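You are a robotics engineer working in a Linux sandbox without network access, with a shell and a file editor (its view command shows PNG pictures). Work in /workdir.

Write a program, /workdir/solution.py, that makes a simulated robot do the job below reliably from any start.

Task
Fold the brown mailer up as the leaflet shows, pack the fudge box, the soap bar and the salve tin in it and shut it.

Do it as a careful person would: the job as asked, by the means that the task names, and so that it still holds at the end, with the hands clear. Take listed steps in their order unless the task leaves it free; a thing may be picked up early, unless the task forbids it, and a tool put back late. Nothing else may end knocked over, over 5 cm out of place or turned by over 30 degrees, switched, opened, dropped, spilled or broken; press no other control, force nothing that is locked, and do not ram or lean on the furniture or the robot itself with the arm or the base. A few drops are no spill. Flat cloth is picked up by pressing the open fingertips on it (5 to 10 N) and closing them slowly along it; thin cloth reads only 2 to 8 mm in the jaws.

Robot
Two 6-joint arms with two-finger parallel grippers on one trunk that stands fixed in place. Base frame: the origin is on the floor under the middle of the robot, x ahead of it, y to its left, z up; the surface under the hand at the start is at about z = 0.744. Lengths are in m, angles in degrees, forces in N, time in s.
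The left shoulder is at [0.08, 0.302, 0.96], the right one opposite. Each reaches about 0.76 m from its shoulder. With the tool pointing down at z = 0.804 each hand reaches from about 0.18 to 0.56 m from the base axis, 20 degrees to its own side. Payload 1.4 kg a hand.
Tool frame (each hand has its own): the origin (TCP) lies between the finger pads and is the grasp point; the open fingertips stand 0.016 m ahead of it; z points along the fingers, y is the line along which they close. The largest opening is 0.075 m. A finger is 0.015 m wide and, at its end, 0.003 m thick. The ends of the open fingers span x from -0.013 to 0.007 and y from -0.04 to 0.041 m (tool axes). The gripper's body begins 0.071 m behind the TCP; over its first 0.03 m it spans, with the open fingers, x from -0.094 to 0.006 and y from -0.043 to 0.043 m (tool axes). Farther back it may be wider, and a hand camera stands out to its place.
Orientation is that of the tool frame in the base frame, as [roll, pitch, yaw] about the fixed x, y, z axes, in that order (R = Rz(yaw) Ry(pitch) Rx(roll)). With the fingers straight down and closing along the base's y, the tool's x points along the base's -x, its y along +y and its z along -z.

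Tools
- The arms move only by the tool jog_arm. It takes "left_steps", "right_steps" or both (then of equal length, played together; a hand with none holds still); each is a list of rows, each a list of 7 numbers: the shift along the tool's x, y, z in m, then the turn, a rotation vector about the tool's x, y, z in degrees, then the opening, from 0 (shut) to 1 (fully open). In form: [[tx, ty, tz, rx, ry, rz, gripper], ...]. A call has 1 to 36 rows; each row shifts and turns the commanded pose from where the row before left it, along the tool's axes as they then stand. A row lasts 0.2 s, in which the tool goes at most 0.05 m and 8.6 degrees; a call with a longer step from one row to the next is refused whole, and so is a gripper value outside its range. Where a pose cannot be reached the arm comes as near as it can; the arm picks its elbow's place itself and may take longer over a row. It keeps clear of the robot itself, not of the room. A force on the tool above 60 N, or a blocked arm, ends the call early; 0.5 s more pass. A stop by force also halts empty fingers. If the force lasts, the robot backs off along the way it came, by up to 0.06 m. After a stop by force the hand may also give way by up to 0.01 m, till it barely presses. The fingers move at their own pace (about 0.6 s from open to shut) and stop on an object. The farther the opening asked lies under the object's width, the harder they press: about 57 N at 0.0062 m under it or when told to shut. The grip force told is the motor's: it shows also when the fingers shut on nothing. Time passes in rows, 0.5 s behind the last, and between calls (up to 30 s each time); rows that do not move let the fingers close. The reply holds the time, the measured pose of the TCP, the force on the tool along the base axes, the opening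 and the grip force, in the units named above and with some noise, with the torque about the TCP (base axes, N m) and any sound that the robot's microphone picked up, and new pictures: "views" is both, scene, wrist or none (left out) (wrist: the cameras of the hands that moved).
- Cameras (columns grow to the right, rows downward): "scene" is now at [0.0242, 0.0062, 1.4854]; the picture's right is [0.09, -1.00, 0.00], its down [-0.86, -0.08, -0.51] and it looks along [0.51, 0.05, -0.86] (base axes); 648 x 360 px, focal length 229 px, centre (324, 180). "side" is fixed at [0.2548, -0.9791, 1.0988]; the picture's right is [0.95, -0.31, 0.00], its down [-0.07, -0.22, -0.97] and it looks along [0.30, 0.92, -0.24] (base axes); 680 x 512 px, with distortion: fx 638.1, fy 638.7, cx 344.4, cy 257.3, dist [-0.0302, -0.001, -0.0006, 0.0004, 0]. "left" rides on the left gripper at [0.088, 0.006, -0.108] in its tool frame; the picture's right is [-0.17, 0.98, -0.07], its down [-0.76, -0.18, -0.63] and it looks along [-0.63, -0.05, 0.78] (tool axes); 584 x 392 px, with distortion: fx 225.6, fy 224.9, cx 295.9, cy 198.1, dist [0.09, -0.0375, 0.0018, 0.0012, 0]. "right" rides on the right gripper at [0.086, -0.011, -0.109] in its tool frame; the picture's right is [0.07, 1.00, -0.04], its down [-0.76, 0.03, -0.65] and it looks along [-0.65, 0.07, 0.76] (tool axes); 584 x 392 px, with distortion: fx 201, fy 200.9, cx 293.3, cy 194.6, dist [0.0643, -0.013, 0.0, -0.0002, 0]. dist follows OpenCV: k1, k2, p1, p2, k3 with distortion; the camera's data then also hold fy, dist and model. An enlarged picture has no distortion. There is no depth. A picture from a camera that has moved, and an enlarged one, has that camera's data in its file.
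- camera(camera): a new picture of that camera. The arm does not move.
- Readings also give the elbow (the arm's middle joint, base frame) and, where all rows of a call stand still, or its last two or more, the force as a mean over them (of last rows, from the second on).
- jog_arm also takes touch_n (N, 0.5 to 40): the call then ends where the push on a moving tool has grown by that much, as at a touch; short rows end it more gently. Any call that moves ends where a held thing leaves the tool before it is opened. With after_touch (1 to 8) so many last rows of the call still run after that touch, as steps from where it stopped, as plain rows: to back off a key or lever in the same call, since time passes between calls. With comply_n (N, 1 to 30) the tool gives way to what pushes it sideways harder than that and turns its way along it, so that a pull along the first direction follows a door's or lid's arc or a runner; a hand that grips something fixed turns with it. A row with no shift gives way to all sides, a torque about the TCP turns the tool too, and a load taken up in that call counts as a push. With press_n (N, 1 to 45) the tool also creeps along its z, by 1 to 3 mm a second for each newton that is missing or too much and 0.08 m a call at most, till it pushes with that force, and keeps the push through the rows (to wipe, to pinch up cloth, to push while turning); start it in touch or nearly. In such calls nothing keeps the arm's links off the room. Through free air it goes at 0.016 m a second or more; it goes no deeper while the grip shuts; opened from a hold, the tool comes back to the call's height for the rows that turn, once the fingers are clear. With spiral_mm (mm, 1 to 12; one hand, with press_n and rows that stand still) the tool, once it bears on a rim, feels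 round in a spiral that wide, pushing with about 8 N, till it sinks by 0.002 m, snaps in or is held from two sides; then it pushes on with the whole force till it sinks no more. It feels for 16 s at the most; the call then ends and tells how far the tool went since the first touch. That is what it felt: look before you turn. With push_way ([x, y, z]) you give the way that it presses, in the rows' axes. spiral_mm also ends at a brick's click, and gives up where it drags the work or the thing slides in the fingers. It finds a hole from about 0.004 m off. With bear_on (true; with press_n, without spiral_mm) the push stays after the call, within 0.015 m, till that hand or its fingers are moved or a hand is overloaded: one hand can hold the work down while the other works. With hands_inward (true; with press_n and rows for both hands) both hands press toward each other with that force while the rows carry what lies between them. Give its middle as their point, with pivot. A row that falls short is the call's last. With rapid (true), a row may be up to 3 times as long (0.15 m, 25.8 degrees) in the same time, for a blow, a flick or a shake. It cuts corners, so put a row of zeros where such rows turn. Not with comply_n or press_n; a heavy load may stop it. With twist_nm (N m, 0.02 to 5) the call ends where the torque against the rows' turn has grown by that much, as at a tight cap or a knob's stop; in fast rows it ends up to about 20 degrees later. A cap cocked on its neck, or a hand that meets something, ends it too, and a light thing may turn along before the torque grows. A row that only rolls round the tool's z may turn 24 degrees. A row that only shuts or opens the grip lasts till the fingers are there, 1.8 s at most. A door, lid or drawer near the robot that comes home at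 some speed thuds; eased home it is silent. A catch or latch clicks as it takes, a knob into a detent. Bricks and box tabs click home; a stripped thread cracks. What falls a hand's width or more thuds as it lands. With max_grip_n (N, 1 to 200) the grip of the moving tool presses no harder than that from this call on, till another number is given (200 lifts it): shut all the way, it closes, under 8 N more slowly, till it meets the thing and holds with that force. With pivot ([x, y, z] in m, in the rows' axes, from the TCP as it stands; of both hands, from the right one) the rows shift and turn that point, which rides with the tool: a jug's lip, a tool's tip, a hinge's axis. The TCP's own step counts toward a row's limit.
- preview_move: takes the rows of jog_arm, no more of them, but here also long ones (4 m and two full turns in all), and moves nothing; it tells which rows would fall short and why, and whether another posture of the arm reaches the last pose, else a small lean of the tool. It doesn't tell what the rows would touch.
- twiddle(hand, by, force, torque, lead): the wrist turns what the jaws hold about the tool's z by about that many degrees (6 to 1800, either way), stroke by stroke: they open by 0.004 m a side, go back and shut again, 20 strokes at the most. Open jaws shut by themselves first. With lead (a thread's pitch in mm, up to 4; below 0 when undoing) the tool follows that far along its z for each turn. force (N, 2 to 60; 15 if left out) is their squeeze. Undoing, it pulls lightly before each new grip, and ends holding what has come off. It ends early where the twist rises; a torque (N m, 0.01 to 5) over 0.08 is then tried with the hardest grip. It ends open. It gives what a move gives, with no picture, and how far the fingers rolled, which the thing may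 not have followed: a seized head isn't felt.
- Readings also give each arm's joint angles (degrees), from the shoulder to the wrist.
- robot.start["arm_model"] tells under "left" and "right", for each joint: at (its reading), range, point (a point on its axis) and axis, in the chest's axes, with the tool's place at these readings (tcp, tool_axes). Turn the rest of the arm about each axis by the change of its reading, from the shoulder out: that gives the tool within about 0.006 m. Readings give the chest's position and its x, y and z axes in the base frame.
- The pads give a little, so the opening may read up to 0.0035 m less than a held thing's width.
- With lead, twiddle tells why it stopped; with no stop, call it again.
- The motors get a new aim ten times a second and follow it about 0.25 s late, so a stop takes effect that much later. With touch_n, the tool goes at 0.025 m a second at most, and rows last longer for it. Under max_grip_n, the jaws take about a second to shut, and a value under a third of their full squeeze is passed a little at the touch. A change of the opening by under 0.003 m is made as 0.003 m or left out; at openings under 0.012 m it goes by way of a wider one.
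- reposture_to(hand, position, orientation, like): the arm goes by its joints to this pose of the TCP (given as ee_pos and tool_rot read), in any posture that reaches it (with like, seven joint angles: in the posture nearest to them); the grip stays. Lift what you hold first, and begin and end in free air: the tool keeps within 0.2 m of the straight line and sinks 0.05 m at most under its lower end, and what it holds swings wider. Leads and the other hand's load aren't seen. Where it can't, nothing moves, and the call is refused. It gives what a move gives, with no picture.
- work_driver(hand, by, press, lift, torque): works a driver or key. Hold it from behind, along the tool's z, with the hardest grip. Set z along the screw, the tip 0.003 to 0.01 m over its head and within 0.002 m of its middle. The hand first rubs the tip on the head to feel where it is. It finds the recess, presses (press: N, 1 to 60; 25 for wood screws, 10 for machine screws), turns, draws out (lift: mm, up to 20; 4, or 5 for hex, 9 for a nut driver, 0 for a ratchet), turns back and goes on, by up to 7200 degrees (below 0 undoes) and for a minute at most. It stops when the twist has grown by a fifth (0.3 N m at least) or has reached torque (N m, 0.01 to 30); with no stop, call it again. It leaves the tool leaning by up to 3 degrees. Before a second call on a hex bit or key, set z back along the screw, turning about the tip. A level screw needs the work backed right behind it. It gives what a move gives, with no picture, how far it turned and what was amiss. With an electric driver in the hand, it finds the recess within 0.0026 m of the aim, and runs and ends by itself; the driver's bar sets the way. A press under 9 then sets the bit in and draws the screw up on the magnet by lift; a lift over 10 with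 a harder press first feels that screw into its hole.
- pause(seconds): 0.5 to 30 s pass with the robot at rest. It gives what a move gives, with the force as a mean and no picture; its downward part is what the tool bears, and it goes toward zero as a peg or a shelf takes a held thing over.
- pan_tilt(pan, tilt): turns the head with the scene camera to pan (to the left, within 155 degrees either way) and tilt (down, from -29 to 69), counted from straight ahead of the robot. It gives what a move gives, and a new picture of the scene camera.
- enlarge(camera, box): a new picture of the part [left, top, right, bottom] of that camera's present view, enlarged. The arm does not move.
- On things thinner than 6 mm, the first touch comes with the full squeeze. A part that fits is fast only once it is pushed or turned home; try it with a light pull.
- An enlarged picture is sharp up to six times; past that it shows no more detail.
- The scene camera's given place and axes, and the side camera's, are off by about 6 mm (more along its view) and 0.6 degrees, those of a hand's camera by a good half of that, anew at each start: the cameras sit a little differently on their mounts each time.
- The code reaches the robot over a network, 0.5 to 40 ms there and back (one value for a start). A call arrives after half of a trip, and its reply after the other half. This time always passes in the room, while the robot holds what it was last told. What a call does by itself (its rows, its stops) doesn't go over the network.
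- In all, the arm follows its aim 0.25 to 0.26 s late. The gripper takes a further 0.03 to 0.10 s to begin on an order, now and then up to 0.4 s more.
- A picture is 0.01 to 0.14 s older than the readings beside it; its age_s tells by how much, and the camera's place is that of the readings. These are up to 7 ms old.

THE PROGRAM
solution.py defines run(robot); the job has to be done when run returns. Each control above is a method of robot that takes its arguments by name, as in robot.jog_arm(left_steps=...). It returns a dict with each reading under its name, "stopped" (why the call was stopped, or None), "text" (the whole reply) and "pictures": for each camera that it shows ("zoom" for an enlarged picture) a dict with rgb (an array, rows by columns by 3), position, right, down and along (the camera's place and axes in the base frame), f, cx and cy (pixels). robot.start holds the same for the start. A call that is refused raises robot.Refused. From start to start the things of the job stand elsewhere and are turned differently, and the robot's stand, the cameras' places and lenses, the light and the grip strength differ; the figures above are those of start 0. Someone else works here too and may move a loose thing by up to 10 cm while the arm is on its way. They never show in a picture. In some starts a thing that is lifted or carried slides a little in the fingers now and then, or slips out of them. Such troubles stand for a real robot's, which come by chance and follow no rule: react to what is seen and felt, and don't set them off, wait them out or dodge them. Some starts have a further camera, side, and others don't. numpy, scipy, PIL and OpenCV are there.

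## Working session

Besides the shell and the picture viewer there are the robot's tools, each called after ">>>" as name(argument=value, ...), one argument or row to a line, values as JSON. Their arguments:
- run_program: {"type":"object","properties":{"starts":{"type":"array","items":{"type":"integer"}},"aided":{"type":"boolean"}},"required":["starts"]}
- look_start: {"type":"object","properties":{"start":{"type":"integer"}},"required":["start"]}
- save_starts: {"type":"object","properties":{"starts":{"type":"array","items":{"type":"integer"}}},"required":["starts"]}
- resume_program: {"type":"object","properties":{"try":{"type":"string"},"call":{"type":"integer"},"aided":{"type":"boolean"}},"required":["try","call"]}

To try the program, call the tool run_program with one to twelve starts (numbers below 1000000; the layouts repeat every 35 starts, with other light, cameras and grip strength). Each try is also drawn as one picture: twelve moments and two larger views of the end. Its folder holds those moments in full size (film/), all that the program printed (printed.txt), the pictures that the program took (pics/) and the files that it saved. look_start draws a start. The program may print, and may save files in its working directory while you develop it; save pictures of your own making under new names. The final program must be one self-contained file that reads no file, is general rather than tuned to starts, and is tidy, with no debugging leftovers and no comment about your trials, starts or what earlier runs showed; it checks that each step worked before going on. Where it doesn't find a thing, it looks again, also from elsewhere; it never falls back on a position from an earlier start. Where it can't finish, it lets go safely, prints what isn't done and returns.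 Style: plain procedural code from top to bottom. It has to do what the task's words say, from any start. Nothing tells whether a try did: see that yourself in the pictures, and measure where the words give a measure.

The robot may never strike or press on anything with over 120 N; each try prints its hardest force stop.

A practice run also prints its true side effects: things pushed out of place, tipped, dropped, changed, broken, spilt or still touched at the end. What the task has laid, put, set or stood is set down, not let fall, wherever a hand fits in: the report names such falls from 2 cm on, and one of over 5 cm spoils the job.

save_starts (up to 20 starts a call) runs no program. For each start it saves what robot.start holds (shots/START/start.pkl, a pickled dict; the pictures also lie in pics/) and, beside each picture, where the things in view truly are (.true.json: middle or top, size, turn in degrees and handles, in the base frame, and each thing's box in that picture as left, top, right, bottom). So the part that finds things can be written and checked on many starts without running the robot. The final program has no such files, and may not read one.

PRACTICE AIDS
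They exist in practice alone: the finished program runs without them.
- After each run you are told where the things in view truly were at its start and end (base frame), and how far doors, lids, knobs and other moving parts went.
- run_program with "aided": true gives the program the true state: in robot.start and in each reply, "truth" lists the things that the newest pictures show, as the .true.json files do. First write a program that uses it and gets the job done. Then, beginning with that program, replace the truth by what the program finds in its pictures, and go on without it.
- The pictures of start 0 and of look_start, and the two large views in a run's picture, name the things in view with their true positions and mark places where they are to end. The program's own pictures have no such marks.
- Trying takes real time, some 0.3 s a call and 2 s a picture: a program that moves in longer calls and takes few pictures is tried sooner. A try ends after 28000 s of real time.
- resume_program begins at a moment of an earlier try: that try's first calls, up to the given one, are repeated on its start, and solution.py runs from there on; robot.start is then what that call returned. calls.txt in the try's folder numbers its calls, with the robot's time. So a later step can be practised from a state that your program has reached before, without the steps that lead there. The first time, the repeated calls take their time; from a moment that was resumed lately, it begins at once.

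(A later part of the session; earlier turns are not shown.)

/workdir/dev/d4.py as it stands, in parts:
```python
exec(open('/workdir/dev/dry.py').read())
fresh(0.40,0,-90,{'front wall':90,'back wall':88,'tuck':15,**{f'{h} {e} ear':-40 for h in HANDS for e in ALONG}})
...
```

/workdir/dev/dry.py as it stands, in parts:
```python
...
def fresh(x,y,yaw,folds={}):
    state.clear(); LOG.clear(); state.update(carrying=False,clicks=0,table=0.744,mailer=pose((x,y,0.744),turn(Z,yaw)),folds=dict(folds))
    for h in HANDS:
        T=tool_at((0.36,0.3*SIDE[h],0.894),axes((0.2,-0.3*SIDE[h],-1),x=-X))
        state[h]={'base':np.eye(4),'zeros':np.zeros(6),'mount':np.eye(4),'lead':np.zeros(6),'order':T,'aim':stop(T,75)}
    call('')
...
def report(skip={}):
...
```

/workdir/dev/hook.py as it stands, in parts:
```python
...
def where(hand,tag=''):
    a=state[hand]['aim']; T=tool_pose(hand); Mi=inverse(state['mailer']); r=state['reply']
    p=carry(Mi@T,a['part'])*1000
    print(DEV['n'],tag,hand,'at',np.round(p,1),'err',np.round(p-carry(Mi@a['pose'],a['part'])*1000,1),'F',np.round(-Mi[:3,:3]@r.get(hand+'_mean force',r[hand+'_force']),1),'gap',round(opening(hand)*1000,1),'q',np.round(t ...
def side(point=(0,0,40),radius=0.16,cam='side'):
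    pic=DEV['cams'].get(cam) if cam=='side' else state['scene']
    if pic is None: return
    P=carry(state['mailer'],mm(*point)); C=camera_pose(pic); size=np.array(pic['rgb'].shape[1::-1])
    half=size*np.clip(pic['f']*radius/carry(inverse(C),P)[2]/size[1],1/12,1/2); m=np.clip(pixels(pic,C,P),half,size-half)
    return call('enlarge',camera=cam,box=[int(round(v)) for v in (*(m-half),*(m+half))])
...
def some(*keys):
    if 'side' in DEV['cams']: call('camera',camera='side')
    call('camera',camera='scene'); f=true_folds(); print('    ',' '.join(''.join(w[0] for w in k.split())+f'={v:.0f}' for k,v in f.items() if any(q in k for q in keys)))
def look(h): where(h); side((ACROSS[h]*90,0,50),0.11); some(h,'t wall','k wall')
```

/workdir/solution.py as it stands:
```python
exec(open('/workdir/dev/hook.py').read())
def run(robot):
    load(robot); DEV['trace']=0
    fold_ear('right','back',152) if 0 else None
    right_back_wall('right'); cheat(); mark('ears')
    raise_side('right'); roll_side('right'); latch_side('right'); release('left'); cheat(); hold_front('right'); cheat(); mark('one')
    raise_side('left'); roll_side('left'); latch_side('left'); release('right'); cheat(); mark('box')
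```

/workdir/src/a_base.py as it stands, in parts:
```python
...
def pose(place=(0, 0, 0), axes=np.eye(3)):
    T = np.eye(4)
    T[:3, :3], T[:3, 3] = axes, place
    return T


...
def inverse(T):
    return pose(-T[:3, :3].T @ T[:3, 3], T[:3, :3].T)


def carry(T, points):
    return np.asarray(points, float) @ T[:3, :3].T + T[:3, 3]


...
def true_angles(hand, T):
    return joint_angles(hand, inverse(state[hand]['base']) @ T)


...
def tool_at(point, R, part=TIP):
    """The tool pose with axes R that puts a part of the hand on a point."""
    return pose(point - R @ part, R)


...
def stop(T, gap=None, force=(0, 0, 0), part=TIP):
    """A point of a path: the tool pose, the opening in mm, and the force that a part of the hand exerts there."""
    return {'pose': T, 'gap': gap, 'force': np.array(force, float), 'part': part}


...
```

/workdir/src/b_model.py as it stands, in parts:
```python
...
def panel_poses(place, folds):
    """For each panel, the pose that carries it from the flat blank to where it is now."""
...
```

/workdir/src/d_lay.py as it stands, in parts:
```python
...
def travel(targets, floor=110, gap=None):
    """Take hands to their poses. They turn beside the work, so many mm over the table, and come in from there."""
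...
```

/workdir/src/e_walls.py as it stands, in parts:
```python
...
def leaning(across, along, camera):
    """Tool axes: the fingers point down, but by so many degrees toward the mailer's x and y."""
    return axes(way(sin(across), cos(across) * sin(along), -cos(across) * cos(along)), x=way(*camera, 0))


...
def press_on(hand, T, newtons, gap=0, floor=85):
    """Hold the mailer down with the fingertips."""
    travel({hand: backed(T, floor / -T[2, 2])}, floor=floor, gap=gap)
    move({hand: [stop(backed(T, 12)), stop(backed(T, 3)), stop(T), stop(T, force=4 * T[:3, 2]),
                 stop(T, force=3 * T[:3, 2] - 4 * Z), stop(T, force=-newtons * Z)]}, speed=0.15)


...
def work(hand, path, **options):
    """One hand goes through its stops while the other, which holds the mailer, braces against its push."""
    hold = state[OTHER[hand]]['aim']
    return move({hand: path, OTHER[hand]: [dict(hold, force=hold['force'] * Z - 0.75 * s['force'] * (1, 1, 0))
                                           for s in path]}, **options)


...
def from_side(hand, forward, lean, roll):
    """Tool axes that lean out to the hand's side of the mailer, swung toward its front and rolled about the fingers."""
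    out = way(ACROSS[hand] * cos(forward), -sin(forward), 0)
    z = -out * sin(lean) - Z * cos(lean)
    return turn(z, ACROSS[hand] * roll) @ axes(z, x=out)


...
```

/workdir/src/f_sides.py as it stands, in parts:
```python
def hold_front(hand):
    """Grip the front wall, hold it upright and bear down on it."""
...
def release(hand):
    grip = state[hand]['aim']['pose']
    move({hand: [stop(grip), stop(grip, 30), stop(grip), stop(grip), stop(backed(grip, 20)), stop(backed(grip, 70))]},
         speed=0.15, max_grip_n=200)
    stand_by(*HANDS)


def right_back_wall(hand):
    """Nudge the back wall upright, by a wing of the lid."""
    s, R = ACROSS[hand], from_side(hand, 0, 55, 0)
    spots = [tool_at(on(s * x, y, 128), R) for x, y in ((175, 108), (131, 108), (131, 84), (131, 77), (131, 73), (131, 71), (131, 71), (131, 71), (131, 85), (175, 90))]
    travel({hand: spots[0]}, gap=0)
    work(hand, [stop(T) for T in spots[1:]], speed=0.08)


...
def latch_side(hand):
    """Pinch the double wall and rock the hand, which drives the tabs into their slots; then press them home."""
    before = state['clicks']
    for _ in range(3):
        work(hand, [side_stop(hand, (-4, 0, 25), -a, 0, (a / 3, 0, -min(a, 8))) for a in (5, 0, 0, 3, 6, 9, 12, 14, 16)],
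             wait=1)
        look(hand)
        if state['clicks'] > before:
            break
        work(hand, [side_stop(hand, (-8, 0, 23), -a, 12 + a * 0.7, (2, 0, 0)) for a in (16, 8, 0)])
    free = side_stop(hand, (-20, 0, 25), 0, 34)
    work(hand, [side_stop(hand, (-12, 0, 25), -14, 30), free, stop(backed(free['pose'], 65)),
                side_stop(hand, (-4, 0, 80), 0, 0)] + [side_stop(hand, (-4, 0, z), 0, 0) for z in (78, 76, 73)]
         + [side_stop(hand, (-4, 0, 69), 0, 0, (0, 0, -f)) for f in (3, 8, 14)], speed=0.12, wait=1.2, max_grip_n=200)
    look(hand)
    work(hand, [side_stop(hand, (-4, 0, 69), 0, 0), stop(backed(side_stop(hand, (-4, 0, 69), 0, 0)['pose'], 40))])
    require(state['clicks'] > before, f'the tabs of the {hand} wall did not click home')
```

```bash
cd /workdir
python3 - <<'EOF'
p='src/f_sides.py'; s=open(p).read()
s=s.replace("(-4, 0, 80)","(-6, 0, 80)").replace("(-4, 0, z)","(-6, 0, z)").replace("(-4, 0, 69)","(-6, 0, 69)").replace("for f in (3, 8, 14)]","for f in (3, 9, 15, 21)]")
open(p,'w').write(s)
EOF
cat > src/h_lid.py <<'EOF'


# ---------------------------------------------------------------- shutting

def fold_wing(hand, top=152):
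    """One finger brings the wing round, the other backs the lid, and they squeeze the crease till it stays."""
    s, name, R = ACROSS[hand], hand + ' wing', from_side(hand, 0, 60, 0)

    def at(angle, load=1.0, clear=0):
        load = load * min(1, angle / 18)
        folds = {'lid': state['folds']['lid'] + 12 * load * max(0, cos(angle)), name: angle}
        poses = panel_poses(state['mailer'], {**state['folds'], **folds})
        point = carry(poses[name], mm(s * 126, 182, -clear))
        gap = 1000 * carry(inverse(poses['lid']), point)[2] + np.interp(angle, (0, 60, 100, 130), (0, 20, 14, 0))
        force = 3.1 * load * (poses[name][:3, 2] - way(0, 1, 0) * max(0, -cos(angle)))
        part = pad(R, way(0, -1, 0), max(gap, 0) + np.interp(angle, (10, 110), (8, 0)))
        return dict(stop(tool_at(point, R, part), max(gap, 0), force, part), folds=folds)

    outside = pose(way(s * 0.045, 0, 0.015))
    travel({hand: outside @ at(0, 0, 25)['pose']}, gap=0)
    work(hand, [at(0, 0, 25)] + [at(a) for a in np.linspace(0, 60, 11)]); look(hand)
    work(hand, [at(a) for a in np.linspace(66, 108, 8)]); look(hand)
    work(hand, [at(a) for a in np.linspace(114, top, 8)], wait=4); look(hand)
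    work(hand, [at(a, np.interp(a, (90, top), (0, 0.6))) for a in np.linspace(top - 10, 55, 9)]
         + [stop(outside @ at(55, 0)['pose'])])


def tuck_stop(hand, lid, tuck, load=1.0, clear=0):
    """The stop at which shut fingers, on the tuck flap's edge or face, hold the lid and the flap at their angles."""
    s, folds = ACROSS[hand], {'lid': lid, 'tuck': tuck}
    poses = panel_poses(state['mailer'], {**state['folds'], **folds})
    R = leaning(0, np.interp(lid + tuck, (100, 170), (84, 50)), (s, 0))
    up = 20 if lid + tuck < 96 else 0
    part = pad(R, -Z, np.interp(lid + tuck, (110, 170), (4, 0)) + 0.3 * up) - mm(0, 0, up)
    point = carry(poses['tuck'], mm(-s * 45, 276.7 + up, 0)) + mm(0, 0, clear)
    levers = [np.cross(way(1, 0, 0), point - carry(poses[name], PANELS[name]['crease'])) for name in folds]
    moments = (0.2 * np.clip(lid / 18, 0, 1), 0.23 * np.clip((tuck - state['folds']['tuck']) / 18, 0, 1))
    force = load * np.linalg.lstsq(levers, moments, rcond=None)[0]
    return dict(stop(tool_at(point, R, part), 0, force, part), folds=folds)


def hold_side(hand):
    s = ACROSS[hand]
    press_on(hand, tool_at(on(s * 95, 0, 68.5), leaning(-s * 33, 5, (0, -1))), 18, floor=45)


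def tuck_in(hand):
    lid, tuck = state['folds']['lid'], state['folds']['tuck']
    travel({hand: tuck_stop(hand, lid, tuck, 0, 35)['pose']}, floor=150, gap=0)
    work(hand, [tuck_stop(hand, lid, tuck, 0, c) for c in (15, 7, 2)]
         + [tuck_stop(hand, lid, a) for a in np.arange(tuck, 50, 4)]); look2(hand)
    work(hand, [tuck_stop(hand, np.interp(a, (60, 110), (lid, 10)), a) for a in range(55, 111, 5)]); look2(hand)
    work(hand, [tuck_stop(hand, a, 112) for a in range(14, 55, 4)], wait=0.4); look2(hand)
    work(hand, [tuck_stop(hand, a, 112) for a in range(56, 71, 2)], wait=2); look2(hand)
    work(hand, [tuck_stop(hand, 70, a, f) for a, f in ((108, 0.7), (104, 0.3), (95, 0), (80, 0))], wait=1); look2(hand)
EOF
cat >> dev/hook.py <<'EOF'
def look2(h): where(h); side((0,0,110),0.17); some('lid','tuck','wing','k wall')
EOF
sed -i "s/^def look(h): where(h); side((ACROSS\[h\]\*90,0,50),0.11); some(h,'t wall','k wall')/def look(h): where(h); side((ACROSS[h]*90,0,80),0.14); some(h,'t wall','k wall','lid')/" dev/hook.py
echo "def look2(*a): pass" >> dev/dry.py
cat > dev/d8.py <<'EOF'
exec(open('/workdir/dev/dry.py').read())
fresh(0.40,0,-90,{**{n:90 for n in PANELS if 'wall' in n or 'ear' in n},'back wall':88,'tuck':15,'lid':-1})
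F=state['folds']
def tag(t): state['tag']=t
for h in HANDS:
    tag('hold'+h); hold_front(OTHER[h]); tag('wing'+h); fold_wing(h); F[h+' wing']=89; tag('rel'+h); release(OTHER[h])
tag('side'); hold_side('left'); tag('tuck'); tuck_in('right')
report()
for l,t in ((-1,25),(-1,35),(0,60),(5,90),(10,110),(40,112),(70,112)):
    a=tuck_stop('right',l,t); print(l,t,np.round(true_angles('right',a['pose'])),a['force'])
EOF
python3 dev/d8.py
```

```text
holdleft right 20 leeway 37 [-10, 8, 112, 51, 72, -7] hands 272 table 70 {'front wall': 0, 'right wall top': 9, 'right inner wall': 8}
wingleft left 70 leeway 24 [-16, 38, 84, 60, 30, -94] hands 86 table 76 {'lid': 0, 'tuck': 0, 'left wing': 0}
wingleft right 60 leeway 50 [33, 29, 125, 21, 68, -52] hands 86 table 70 {'front wall': 0, 'right wall top': 9, 'right inner wall': 9}
relleft right 13 leeway 40 [-8, 0, 135, 31, 60, -62] hands 171 table 70 {'front wall': 0, 'right wall top': 9, 'right inner wall': 8}
relleft left 4 leeway 27 [-17, 29, 99, 52, 30, -91] hands 240 table 95 {}
holdright left 19 leeway 27 [-17, 29, 99, 52, 30, -91] hands 239 table 70 {'front wall': 0, 'left wall top': 9, 'left inner wall': 8}
wingright right 67 leeway 24 [-16, 38, 84, 60, 30, -94] hands 86 table 76 {'lid': 0, 'tuck': 0, 'right wing': 0}
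wingright left 60 leeway 50 [33, 29, 125, 21, 68, -52] hands 86 table 70 {'front wall': 0, 'left wall top': 9, 'left inner wall': 9}
relright left 13 leeway 40 [-8, 0, 135, 31, 60, -62] hands 171 table 70 {'front wall': 0, 'left wall top': 9, 'left inner wall': 8}
relright right 4 leeway 27 [-17, 29, 99, 52, 30, -91] hands 419 table 95 {}
side left 18 leeway 40 [-8, 0, 135, 31, 60, -62] hands 365 table 99 {'lid': 10, 'left wing': 5}
tuck right 79 leeway 22 [37, 14, 129, -38, 156, -76] hands 1 table 74 {'front wall': 11, 'tuck': 0}
tuck left 64 leeway 54 [17, 37, 112, 34, 69, 19] hands 2 table 99 {'lid': 10, 'left wing': 5}
-1 25 [ 60.  36. 106. -40. 149. -80.] [ 0.691  0.    -8.118]
-1 35 [ 61.  36. 107. -41. 150. -79.] [  1.471   0.    -10.287]
0 60 [ 63.  37. 111. -45. 152. -78.] [ 1.801  0.    -5.936]
5 90 [ 65.  41. 114. -50. 155. -77.] [ 1.729  0.    -3.913]
10 110 [ 65.  37. 110. -22. 151. -59.] [ 1.863  0.    -5.799]
40 112 [ 68.  35. 104.   9. 143. -38.] [ 4.094  0.    -4.815]
70 112 [ 68.  40. 103.  13. 135. -32.] [ 5.953  0.    -2.123]
```

```bash
cd /workdir && wc -l src/*.py dev/*.py && cat solution.py
```

```text
   289 src/a_base.py
   284 src/b_model.py
    91 src/d_lay.py
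   196 src/e_walls.py
    76 src/f_sides.py
    55 src/h_lid.py
    15 dev/cal1.py
    34 dev/cal2.py
    36 dev/cal3.py
    30 dev/cal4.py
    17 dev/cal5.py
    13 dev/cal6.py
    28 dev/cal7.py
    10 dev/d1.py
    11 dev/d2.py
    18 dev/d3.py
    11 dev/d4.py
    15 dev/d5.py
    16 dev/d6.py
    14 dev/d7.py
    10 dev/d8.py
    63 dev/dry.py
   142 dev/e_walls_old.py
    53 dev/f_sides_earhold.py
    44 dev/f_sides_old.py
    19 dev/geo.py
    90 dev/hook.py
    17 dev/kin0.py
   152 dev/lib.py
    48 dev/model.py
    14 dev/mont.py
    19 dev/s_roll1.py
    14 dev/s_side.py
     9 dev/t1.py
    13 dev/t2.py
     7 dev/tr.py
  1973 total
exec(open('/workdir/dev/hook.py').read())
def run(robot):
    load(robot); DEV['trace']=0
    fold_ear('right','back',152) if 0 else None
    right_back_wall('right'); cheat(); mark('ears')
    raise_side('right'); roll_side('right'); latch_side('right'); release('left'); cheat(); hold_front('right'); cheat(); mark('one')
    raise_side('left'); roll_side('left'); latch_side('left'); release('right'); cheat(); mark('box')
```

```bash
cd /workdir && cat src/a_base.py
```

```text
"""Fold the brown mailer, pack the fudge box, the soap bar and the salve tin in it, and shut it.

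Poses are 4 x 4 matrices in metres. Places on the mailer are given in millimetres in its own frame: the origin
lies on the table under the middle of its floor, y points to the lid and z up.
"""
import re

import cv2
import numpy as np
from scipy.optimize import least_squares
from scipy.spatial.transform import Rotation

X, Y, Z = np.eye(3)
HANDS = ('left', 'right')
SIDE = {'left': 1.0, 'right': -1.0}
OTHER = {'left': 'right', 'right': 'left'}
state = {}


# ---------------------------------------------------------------- geometry

def mm(*values):
    return np.array(values, float) / 1000


def unit(v):
    v = np.asarray(v, float)
    return v / np.linalg.norm(v, axis=-1, keepdims=True)


def sin(degrees):
    return np.sin(np.radians(degrees))


def cos(degrees):
    return np.cos(np.radians(degrees))


def wrap(degrees):
    return (degrees + 180) % 360 - 180


def heading(v):
    return np.degrees(np.arctan2(v[1], v[0]))


def turn(axis, degrees):
    return cv2.Rodrigues(unit(axis) * np.radians(degrees))[0]


def pose(place=(0, 0, 0), axes=np.eye(3)):
    T = np.eye(4)
    T[:3, :3], T[:3, 3] = axes, place
    return T


def nudge(v):
    """The pose made of a shift and a rotation vector."""
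    return pose(v[:3], cv2.Rodrigues(np.array(v[3:], float))[0])


def inverse(T):
    return pose(-T[:3, :3].T @ T[:3, 3], T[:3, :3].T)


def carry(T, points):
    return np.asarray(points, float) @ T[:3, :3].T + T[:3, 3]


def about(point, axis, degrees):
    R = turn(axis, degrees)
    return pose(point - R @ point, R)


def axes(z, x=None, y=None):
    """Axes with the given z, and x or y as near as may be to the given one."""
    z = unit(z)
    x = np.cross(y, z) if x is None else np.asarray(x, float)
    x = unit(x - z * (z @ x))
    return np.c_[x, np.cross(z, x), z]


def offset(A, B):
    """The shift and the rotation vector that lead from pose A to pose B."""
    return B[:3, 3] - A[:3, 3], Rotation.from_matrix(B[:3, :3] @ A[:3, :3].T).as_rotvec()


def between(A, B, share):
    shift, spin = offset(A, B)
    return pose(A[:3, 3] + share * shift, cv2.Rodrigues(share * spin)[0] @ A[:3, :3])


def require(condition, trouble):
    if not condition:
        raise RuntimeError(trouble)


# ---------------------------------------------------------------- the arms

LOWEST = np.array([-148, -88, 20, -88, 2, -118.0])
HIGHEST = np.array([173, 118, 175, 88, 178, 118.0])
STIFFNESS = np.array([80, 80, 80, 10, 10, 10.0])    # of the joints' servos, N m / rad
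FLEX = 0.08                                         # what the links give, as a share of what the servos give
STICTION = np.array([0.2, 0.4, 0.3, 0.27, 0.23, 0.24])
TIP = mm(-3, 0, 16)
HAND_CORNERS = mm(*[(x, s * y, z) for s in (-1, 1) for x, y, z in (
    (-10, 40, 16), (4, 40, 16), (-100, 45, -46), (-94, 48, -87), (6, 48, -57), (108, 25, -115), (80, 25, -92))])


def links(hand, q):
    """The frames of the six joints and of the tool."""
    s = SIDE[hand]
    T, frames = np.eye(4), []
    for place, axis, angle in (((0.06, 0.3 * s, 0.96), Z, -s * q[0]), ((0.02, 0, 0), Y, q[1]),
                               ((0, 0, 0.264), Y, q[2] - 90), ((0.245, 0, 0.06), Y, q[3] - 90),
                               ((0, 0, -0.074), X, s * (q[4] - 90)), ((0, 0, 0), Z, s * q[5]),
                               ((-0.044, 0, -0.1663), Y, 180)):
        T = T @ pose(place, turn(axis, angle))
        frames.append(T)
    return frames


def joint_angles(hand, T):
    """The joint angles of an ideal arm for a tool pose; a pose that is too far gives a straight elbow."""
    s = SIDE[hand]
    x, z = T[:3, 0], T[:3, 2]
    wrist = T[:3, 3] - 0.1663 * z - 0.044 * x - (0.06, 0.3 * s, 0.96)
    out = unit(wrist * (1, 1, 0))
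    across = np.cross(Z, out)
    link = unit(z - across * (across @ z))
    end = wrist - 0.074 * link - 0.02 * out
    upper, fore = 0.264, np.hypot(0.245, 0.06)
    bend = np.arccos(np.clip((end @ end - upper ** 2 - fore ** 2) / (2 * upper * fore), -1, 1))
    shoulder = np.arctan2(end @ out, end[2]) - np.arctan2(fore * np.sin(bend), upper + fore * np.cos(bend))
    elbow = bend + np.arctan2(0.06, 0.245)
    pitch = np.arctan2(link @ out, link[2]) - shoulder - elbow
    unrolled = np.cross(across, link)
    roll = -s * np.arctan2(np.cross(unrolled, x) @ z, unrolled @ x)
    return wrap(np.degrees([-s * np.arctan2(out[1], out[0]), shoulder, elbow, pitch,
                            np.pi / 2 + s * np.arcsin(across @ z), roll]))


def torques(hand, frames, point, force):
    """The joint torques that a force at a point on the hand makes."""
    s = SIDE[hand]
    spindles = [F[:3, :3] @ a for F, a in zip(frames, (-s * Z, Y, Y, Y, s * X, s * Z))]
    levers = [point - F[:3, 3] for F in frames[:6]]
    return (np.cross(levers, force) * spindles).sum(1)


def sag(hand, q):
    frames = links(hand, q)
    return FLEX * np.degrees(torques(hand, frames, carry(frames[5], mm(0, 0, -25)), -14 * Z) / STIFFNESS)


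def true_pose(hand, q, arm):
    """Where the tool is when the joints read q, given the arm's calibration."""
    return arm['base'] @ links(hand, q + arm['zeros'] + sag(hand, q))[-1]


def true_angles(hand, T):
    return joint_angles(hand, inverse(state[hand]['base']) @ T)


def leeway(hand, T):
    """The room that a tool pose leaves: degrees to the nearest joint limit, or mm to the robot's own stand."""
    q = true_angles(hand, T) - state[hand]['zeros']
    frames = links(hand, q)
    balls = np.r_[carry(frames[-1], mm((0, 0, 0), (88, 0, -108), (-44, 0, -75), (-44, 0, -166))), [frames[3][:3, 3]]]
    clear = 1000 * np.linalg.norm(np.maximum(balls[:, ::2] - (0.145, 0.825), 0), axis=1) - (35, 42, 62, 62, 35)
    return min((q - LOWEST).min(), (HIGHEST - q).min(), clear.min())


def read_pose(hand):
    reply = state['reply']
    return pose(reply[hand + '_ee_pos'], Rotation.from_euler('xyz', reply[hand + '_tool_rot'], True).as_matrix())


def tool_pose(hand):
    return true_pose(hand, joint_angles(hand, read_pose(hand)), state[hand])


def opening(hand):
    return state['reply'][hand + '_opening']


def tool_at(point, R, part=TIP):
    """The tool pose with axes R that puts a part of the hand on a point."""
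    return pose(point - R @ part, R)


# ---------------------------------------------------------------- moving

def call(name, **arguments):
    reply = getattr(state['robot'], name)(**arguments)
    if 'left_ee_pos' in reply:
        state['reply'] = reply
        state['clicks'] += sum(line.count('click') for line in reply['text'].splitlines() if line.startswith('heard'))
    return reply


def stop(T, gap=None, force=(0, 0, 0), part=TIP):
    """A point of a path: the tool pose, the opening in mm, and the force that a part of the hand exerts there."""
    return {'pose': T, 'gap': gap, 'force': np.array(force, float), 'part': part}


def next_row(hand, aim):
    """The jog row to an aim. It leads the soft joints by what their friction and the wanted force take."""
    arm = state[hand]
    q = true_angles(hand, aim['pose'])
    arm['lead'] = np.clip(arm['lead'] + 2 * (q - true_angles(hand, arm['aim']['pose'])), -STICTION, STICTION)
    frames = links(hand, q)
    load = torques(hand, frames, carry(frames[-1], aim['part']), aim['force'])
    q = q - arm['zeros'] - sag(hand, q) + arm['lead'] + (1 + FLEX) * np.degrees(load / STIFFNESS)
    order = links(hand, np.clip(q, LOWEST + 0.5, HIGHEST - 0.5))[-1]
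    shift, spin = offset(np.eye(4), inverse(arm['order']) @ order)
    arm['order'], arm['aim'] = order, aim
    return [float(v) for v in (*shift, *np.degrees(spin), np.clip(aim['gap'] / 75, 0, 1))]


def settle(hand):
    """Order an arm to stay where it is, so that the pose from which its next rows count is known."""
    reply = state['reply']
    state[hand].update(order=read_pose(hand), aim=stop(tool_pose(hand), 1000 * opening(hand)), lead=np.zeros(6))
    call('reposture_to', hand=hand, position=reply[hand + '_ee_pos'], orientation=reply[hand + '_tool_rot'],
         like=reply[hand + '_joint angles'])


def move(paths, speed=0.2, spin=40, wait=0, **options):
    """Take one or both hands through their stops, in step. Returns False if the robot ended the move early."""
    aims = {hand: [state[hand]['aim']] for hand in paths}
    for hand, (aim,) in aims.items():
        if not aim['force'].any():
            state[hand]['lead'] += 2 * (true_angles(hand, aim['pose']) - true_angles(hand, tool_pose(hand)))
    for i in range(max(len(path) for path in paths.values())):
        legs = {hand: (aims[hand][-1], path[min(i, len(path) - 1)]) for hand, path in paths.items()}
        seconds = 0.2
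        for a, b in legs.values():
            far, wide = np.linalg.norm(offset(a['pose'], b['pose']), axis=1)
            seconds = max(seconds, far / speed, np.degrees(wide) / spin, np.linalg.norm(b['force'] - a['force']) / 30)
        count = int(np.ceil(seconds / 0.2 - 0.05))
        for hand, (a, b) in legs.items():
            gap = a['gap'] if b['gap'] is None else b['gap']
            for u in np.arange(1, count + 1) / count:
                aims[hand].append(stop(between(a['pose'], b['pose'], u), a['gap'] + u * (gap - a['gap']),
                                       a['force'] + u * (b['force'] - a['force']),
                                       a['part'] if a['force'].any() and not b['force'].any() else b['part']))
    aims = {hand: path[1:] + path[-1:] * round(wait / 0.2) for hand, path in aims.items()}
    while len(aims[next(iter(aims))]):
        rows = {hand + '_steps': [next_row(hand, aim) for aim in path[:36]] for hand, path in aims.items()}
        steps = np.concatenate(list(rows.values()))
        rapid = np.linalg.norm(steps[:, :3], axis=1).max() > 0.049 or np.linalg.norm(steps[:, 3:6], axis=1).max() > 8.5
        reply = call('jog_arm', **rows, **options, **({'rapid': True} if rapid else {}))
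        done = 36
        if reply['stopped'] or 'out of reach' in reply['text']:
            for hand in paths:
                settle(hand)
            flap_gave = re.search(r'row (\d+).*held thing left', reply['stopped'] or '')
            require(flap_gave, 'an arm was stopped on its way')
            if state['carrying']:
                return False
            done = int(flap_gave.group(1))
        aims = {hand: path[done:] or path[-1:] * bool(reply['stopped']) for hand, path in aims.items()}
    return True


def swing(hand, T, floor, gap=None, start=None):
    """Stops along the joints' direct way to a pose, raised where the hand would come below a height."""
    start = state[hand]['aim']['pose'] if start is None else start
    a, b = true_angles(hand, start), true_angles(hand, T)
    path = []
    for u in np.linspace(0, 1, 2 + int(np.abs(b - a).max() / 14))[1:-1]:
        P = state[hand]['base'] @ links(hand, a + u * (b - a))[-1]
        path.append(stop(pose(Z * max(0, floor - carry(P, HAND_CORNERS)[:, 2].min())) @ P, gap))
    return path + [stop(T, gap)]


def park():
    """Both arms swing out of the scene camera's view."""
    move({hand: swing(hand, state[hand]['base'] @ links(hand, [-65, 5, 85, 75, 90, 0])[-1], 0.9, 75)
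          for hand in HANDS}, speed=0.5, spin=100)


def take_over(robot):
    state.clear()
    state.update(robot=robot, reply=robot.start, carrying=False, clicks=0)
    for hand in HANDS:
        state[hand] = {'base': np.eye(4), 'zeros': np.zeros(6), 'mount': np.eye(4)}
        settle(hand)
```

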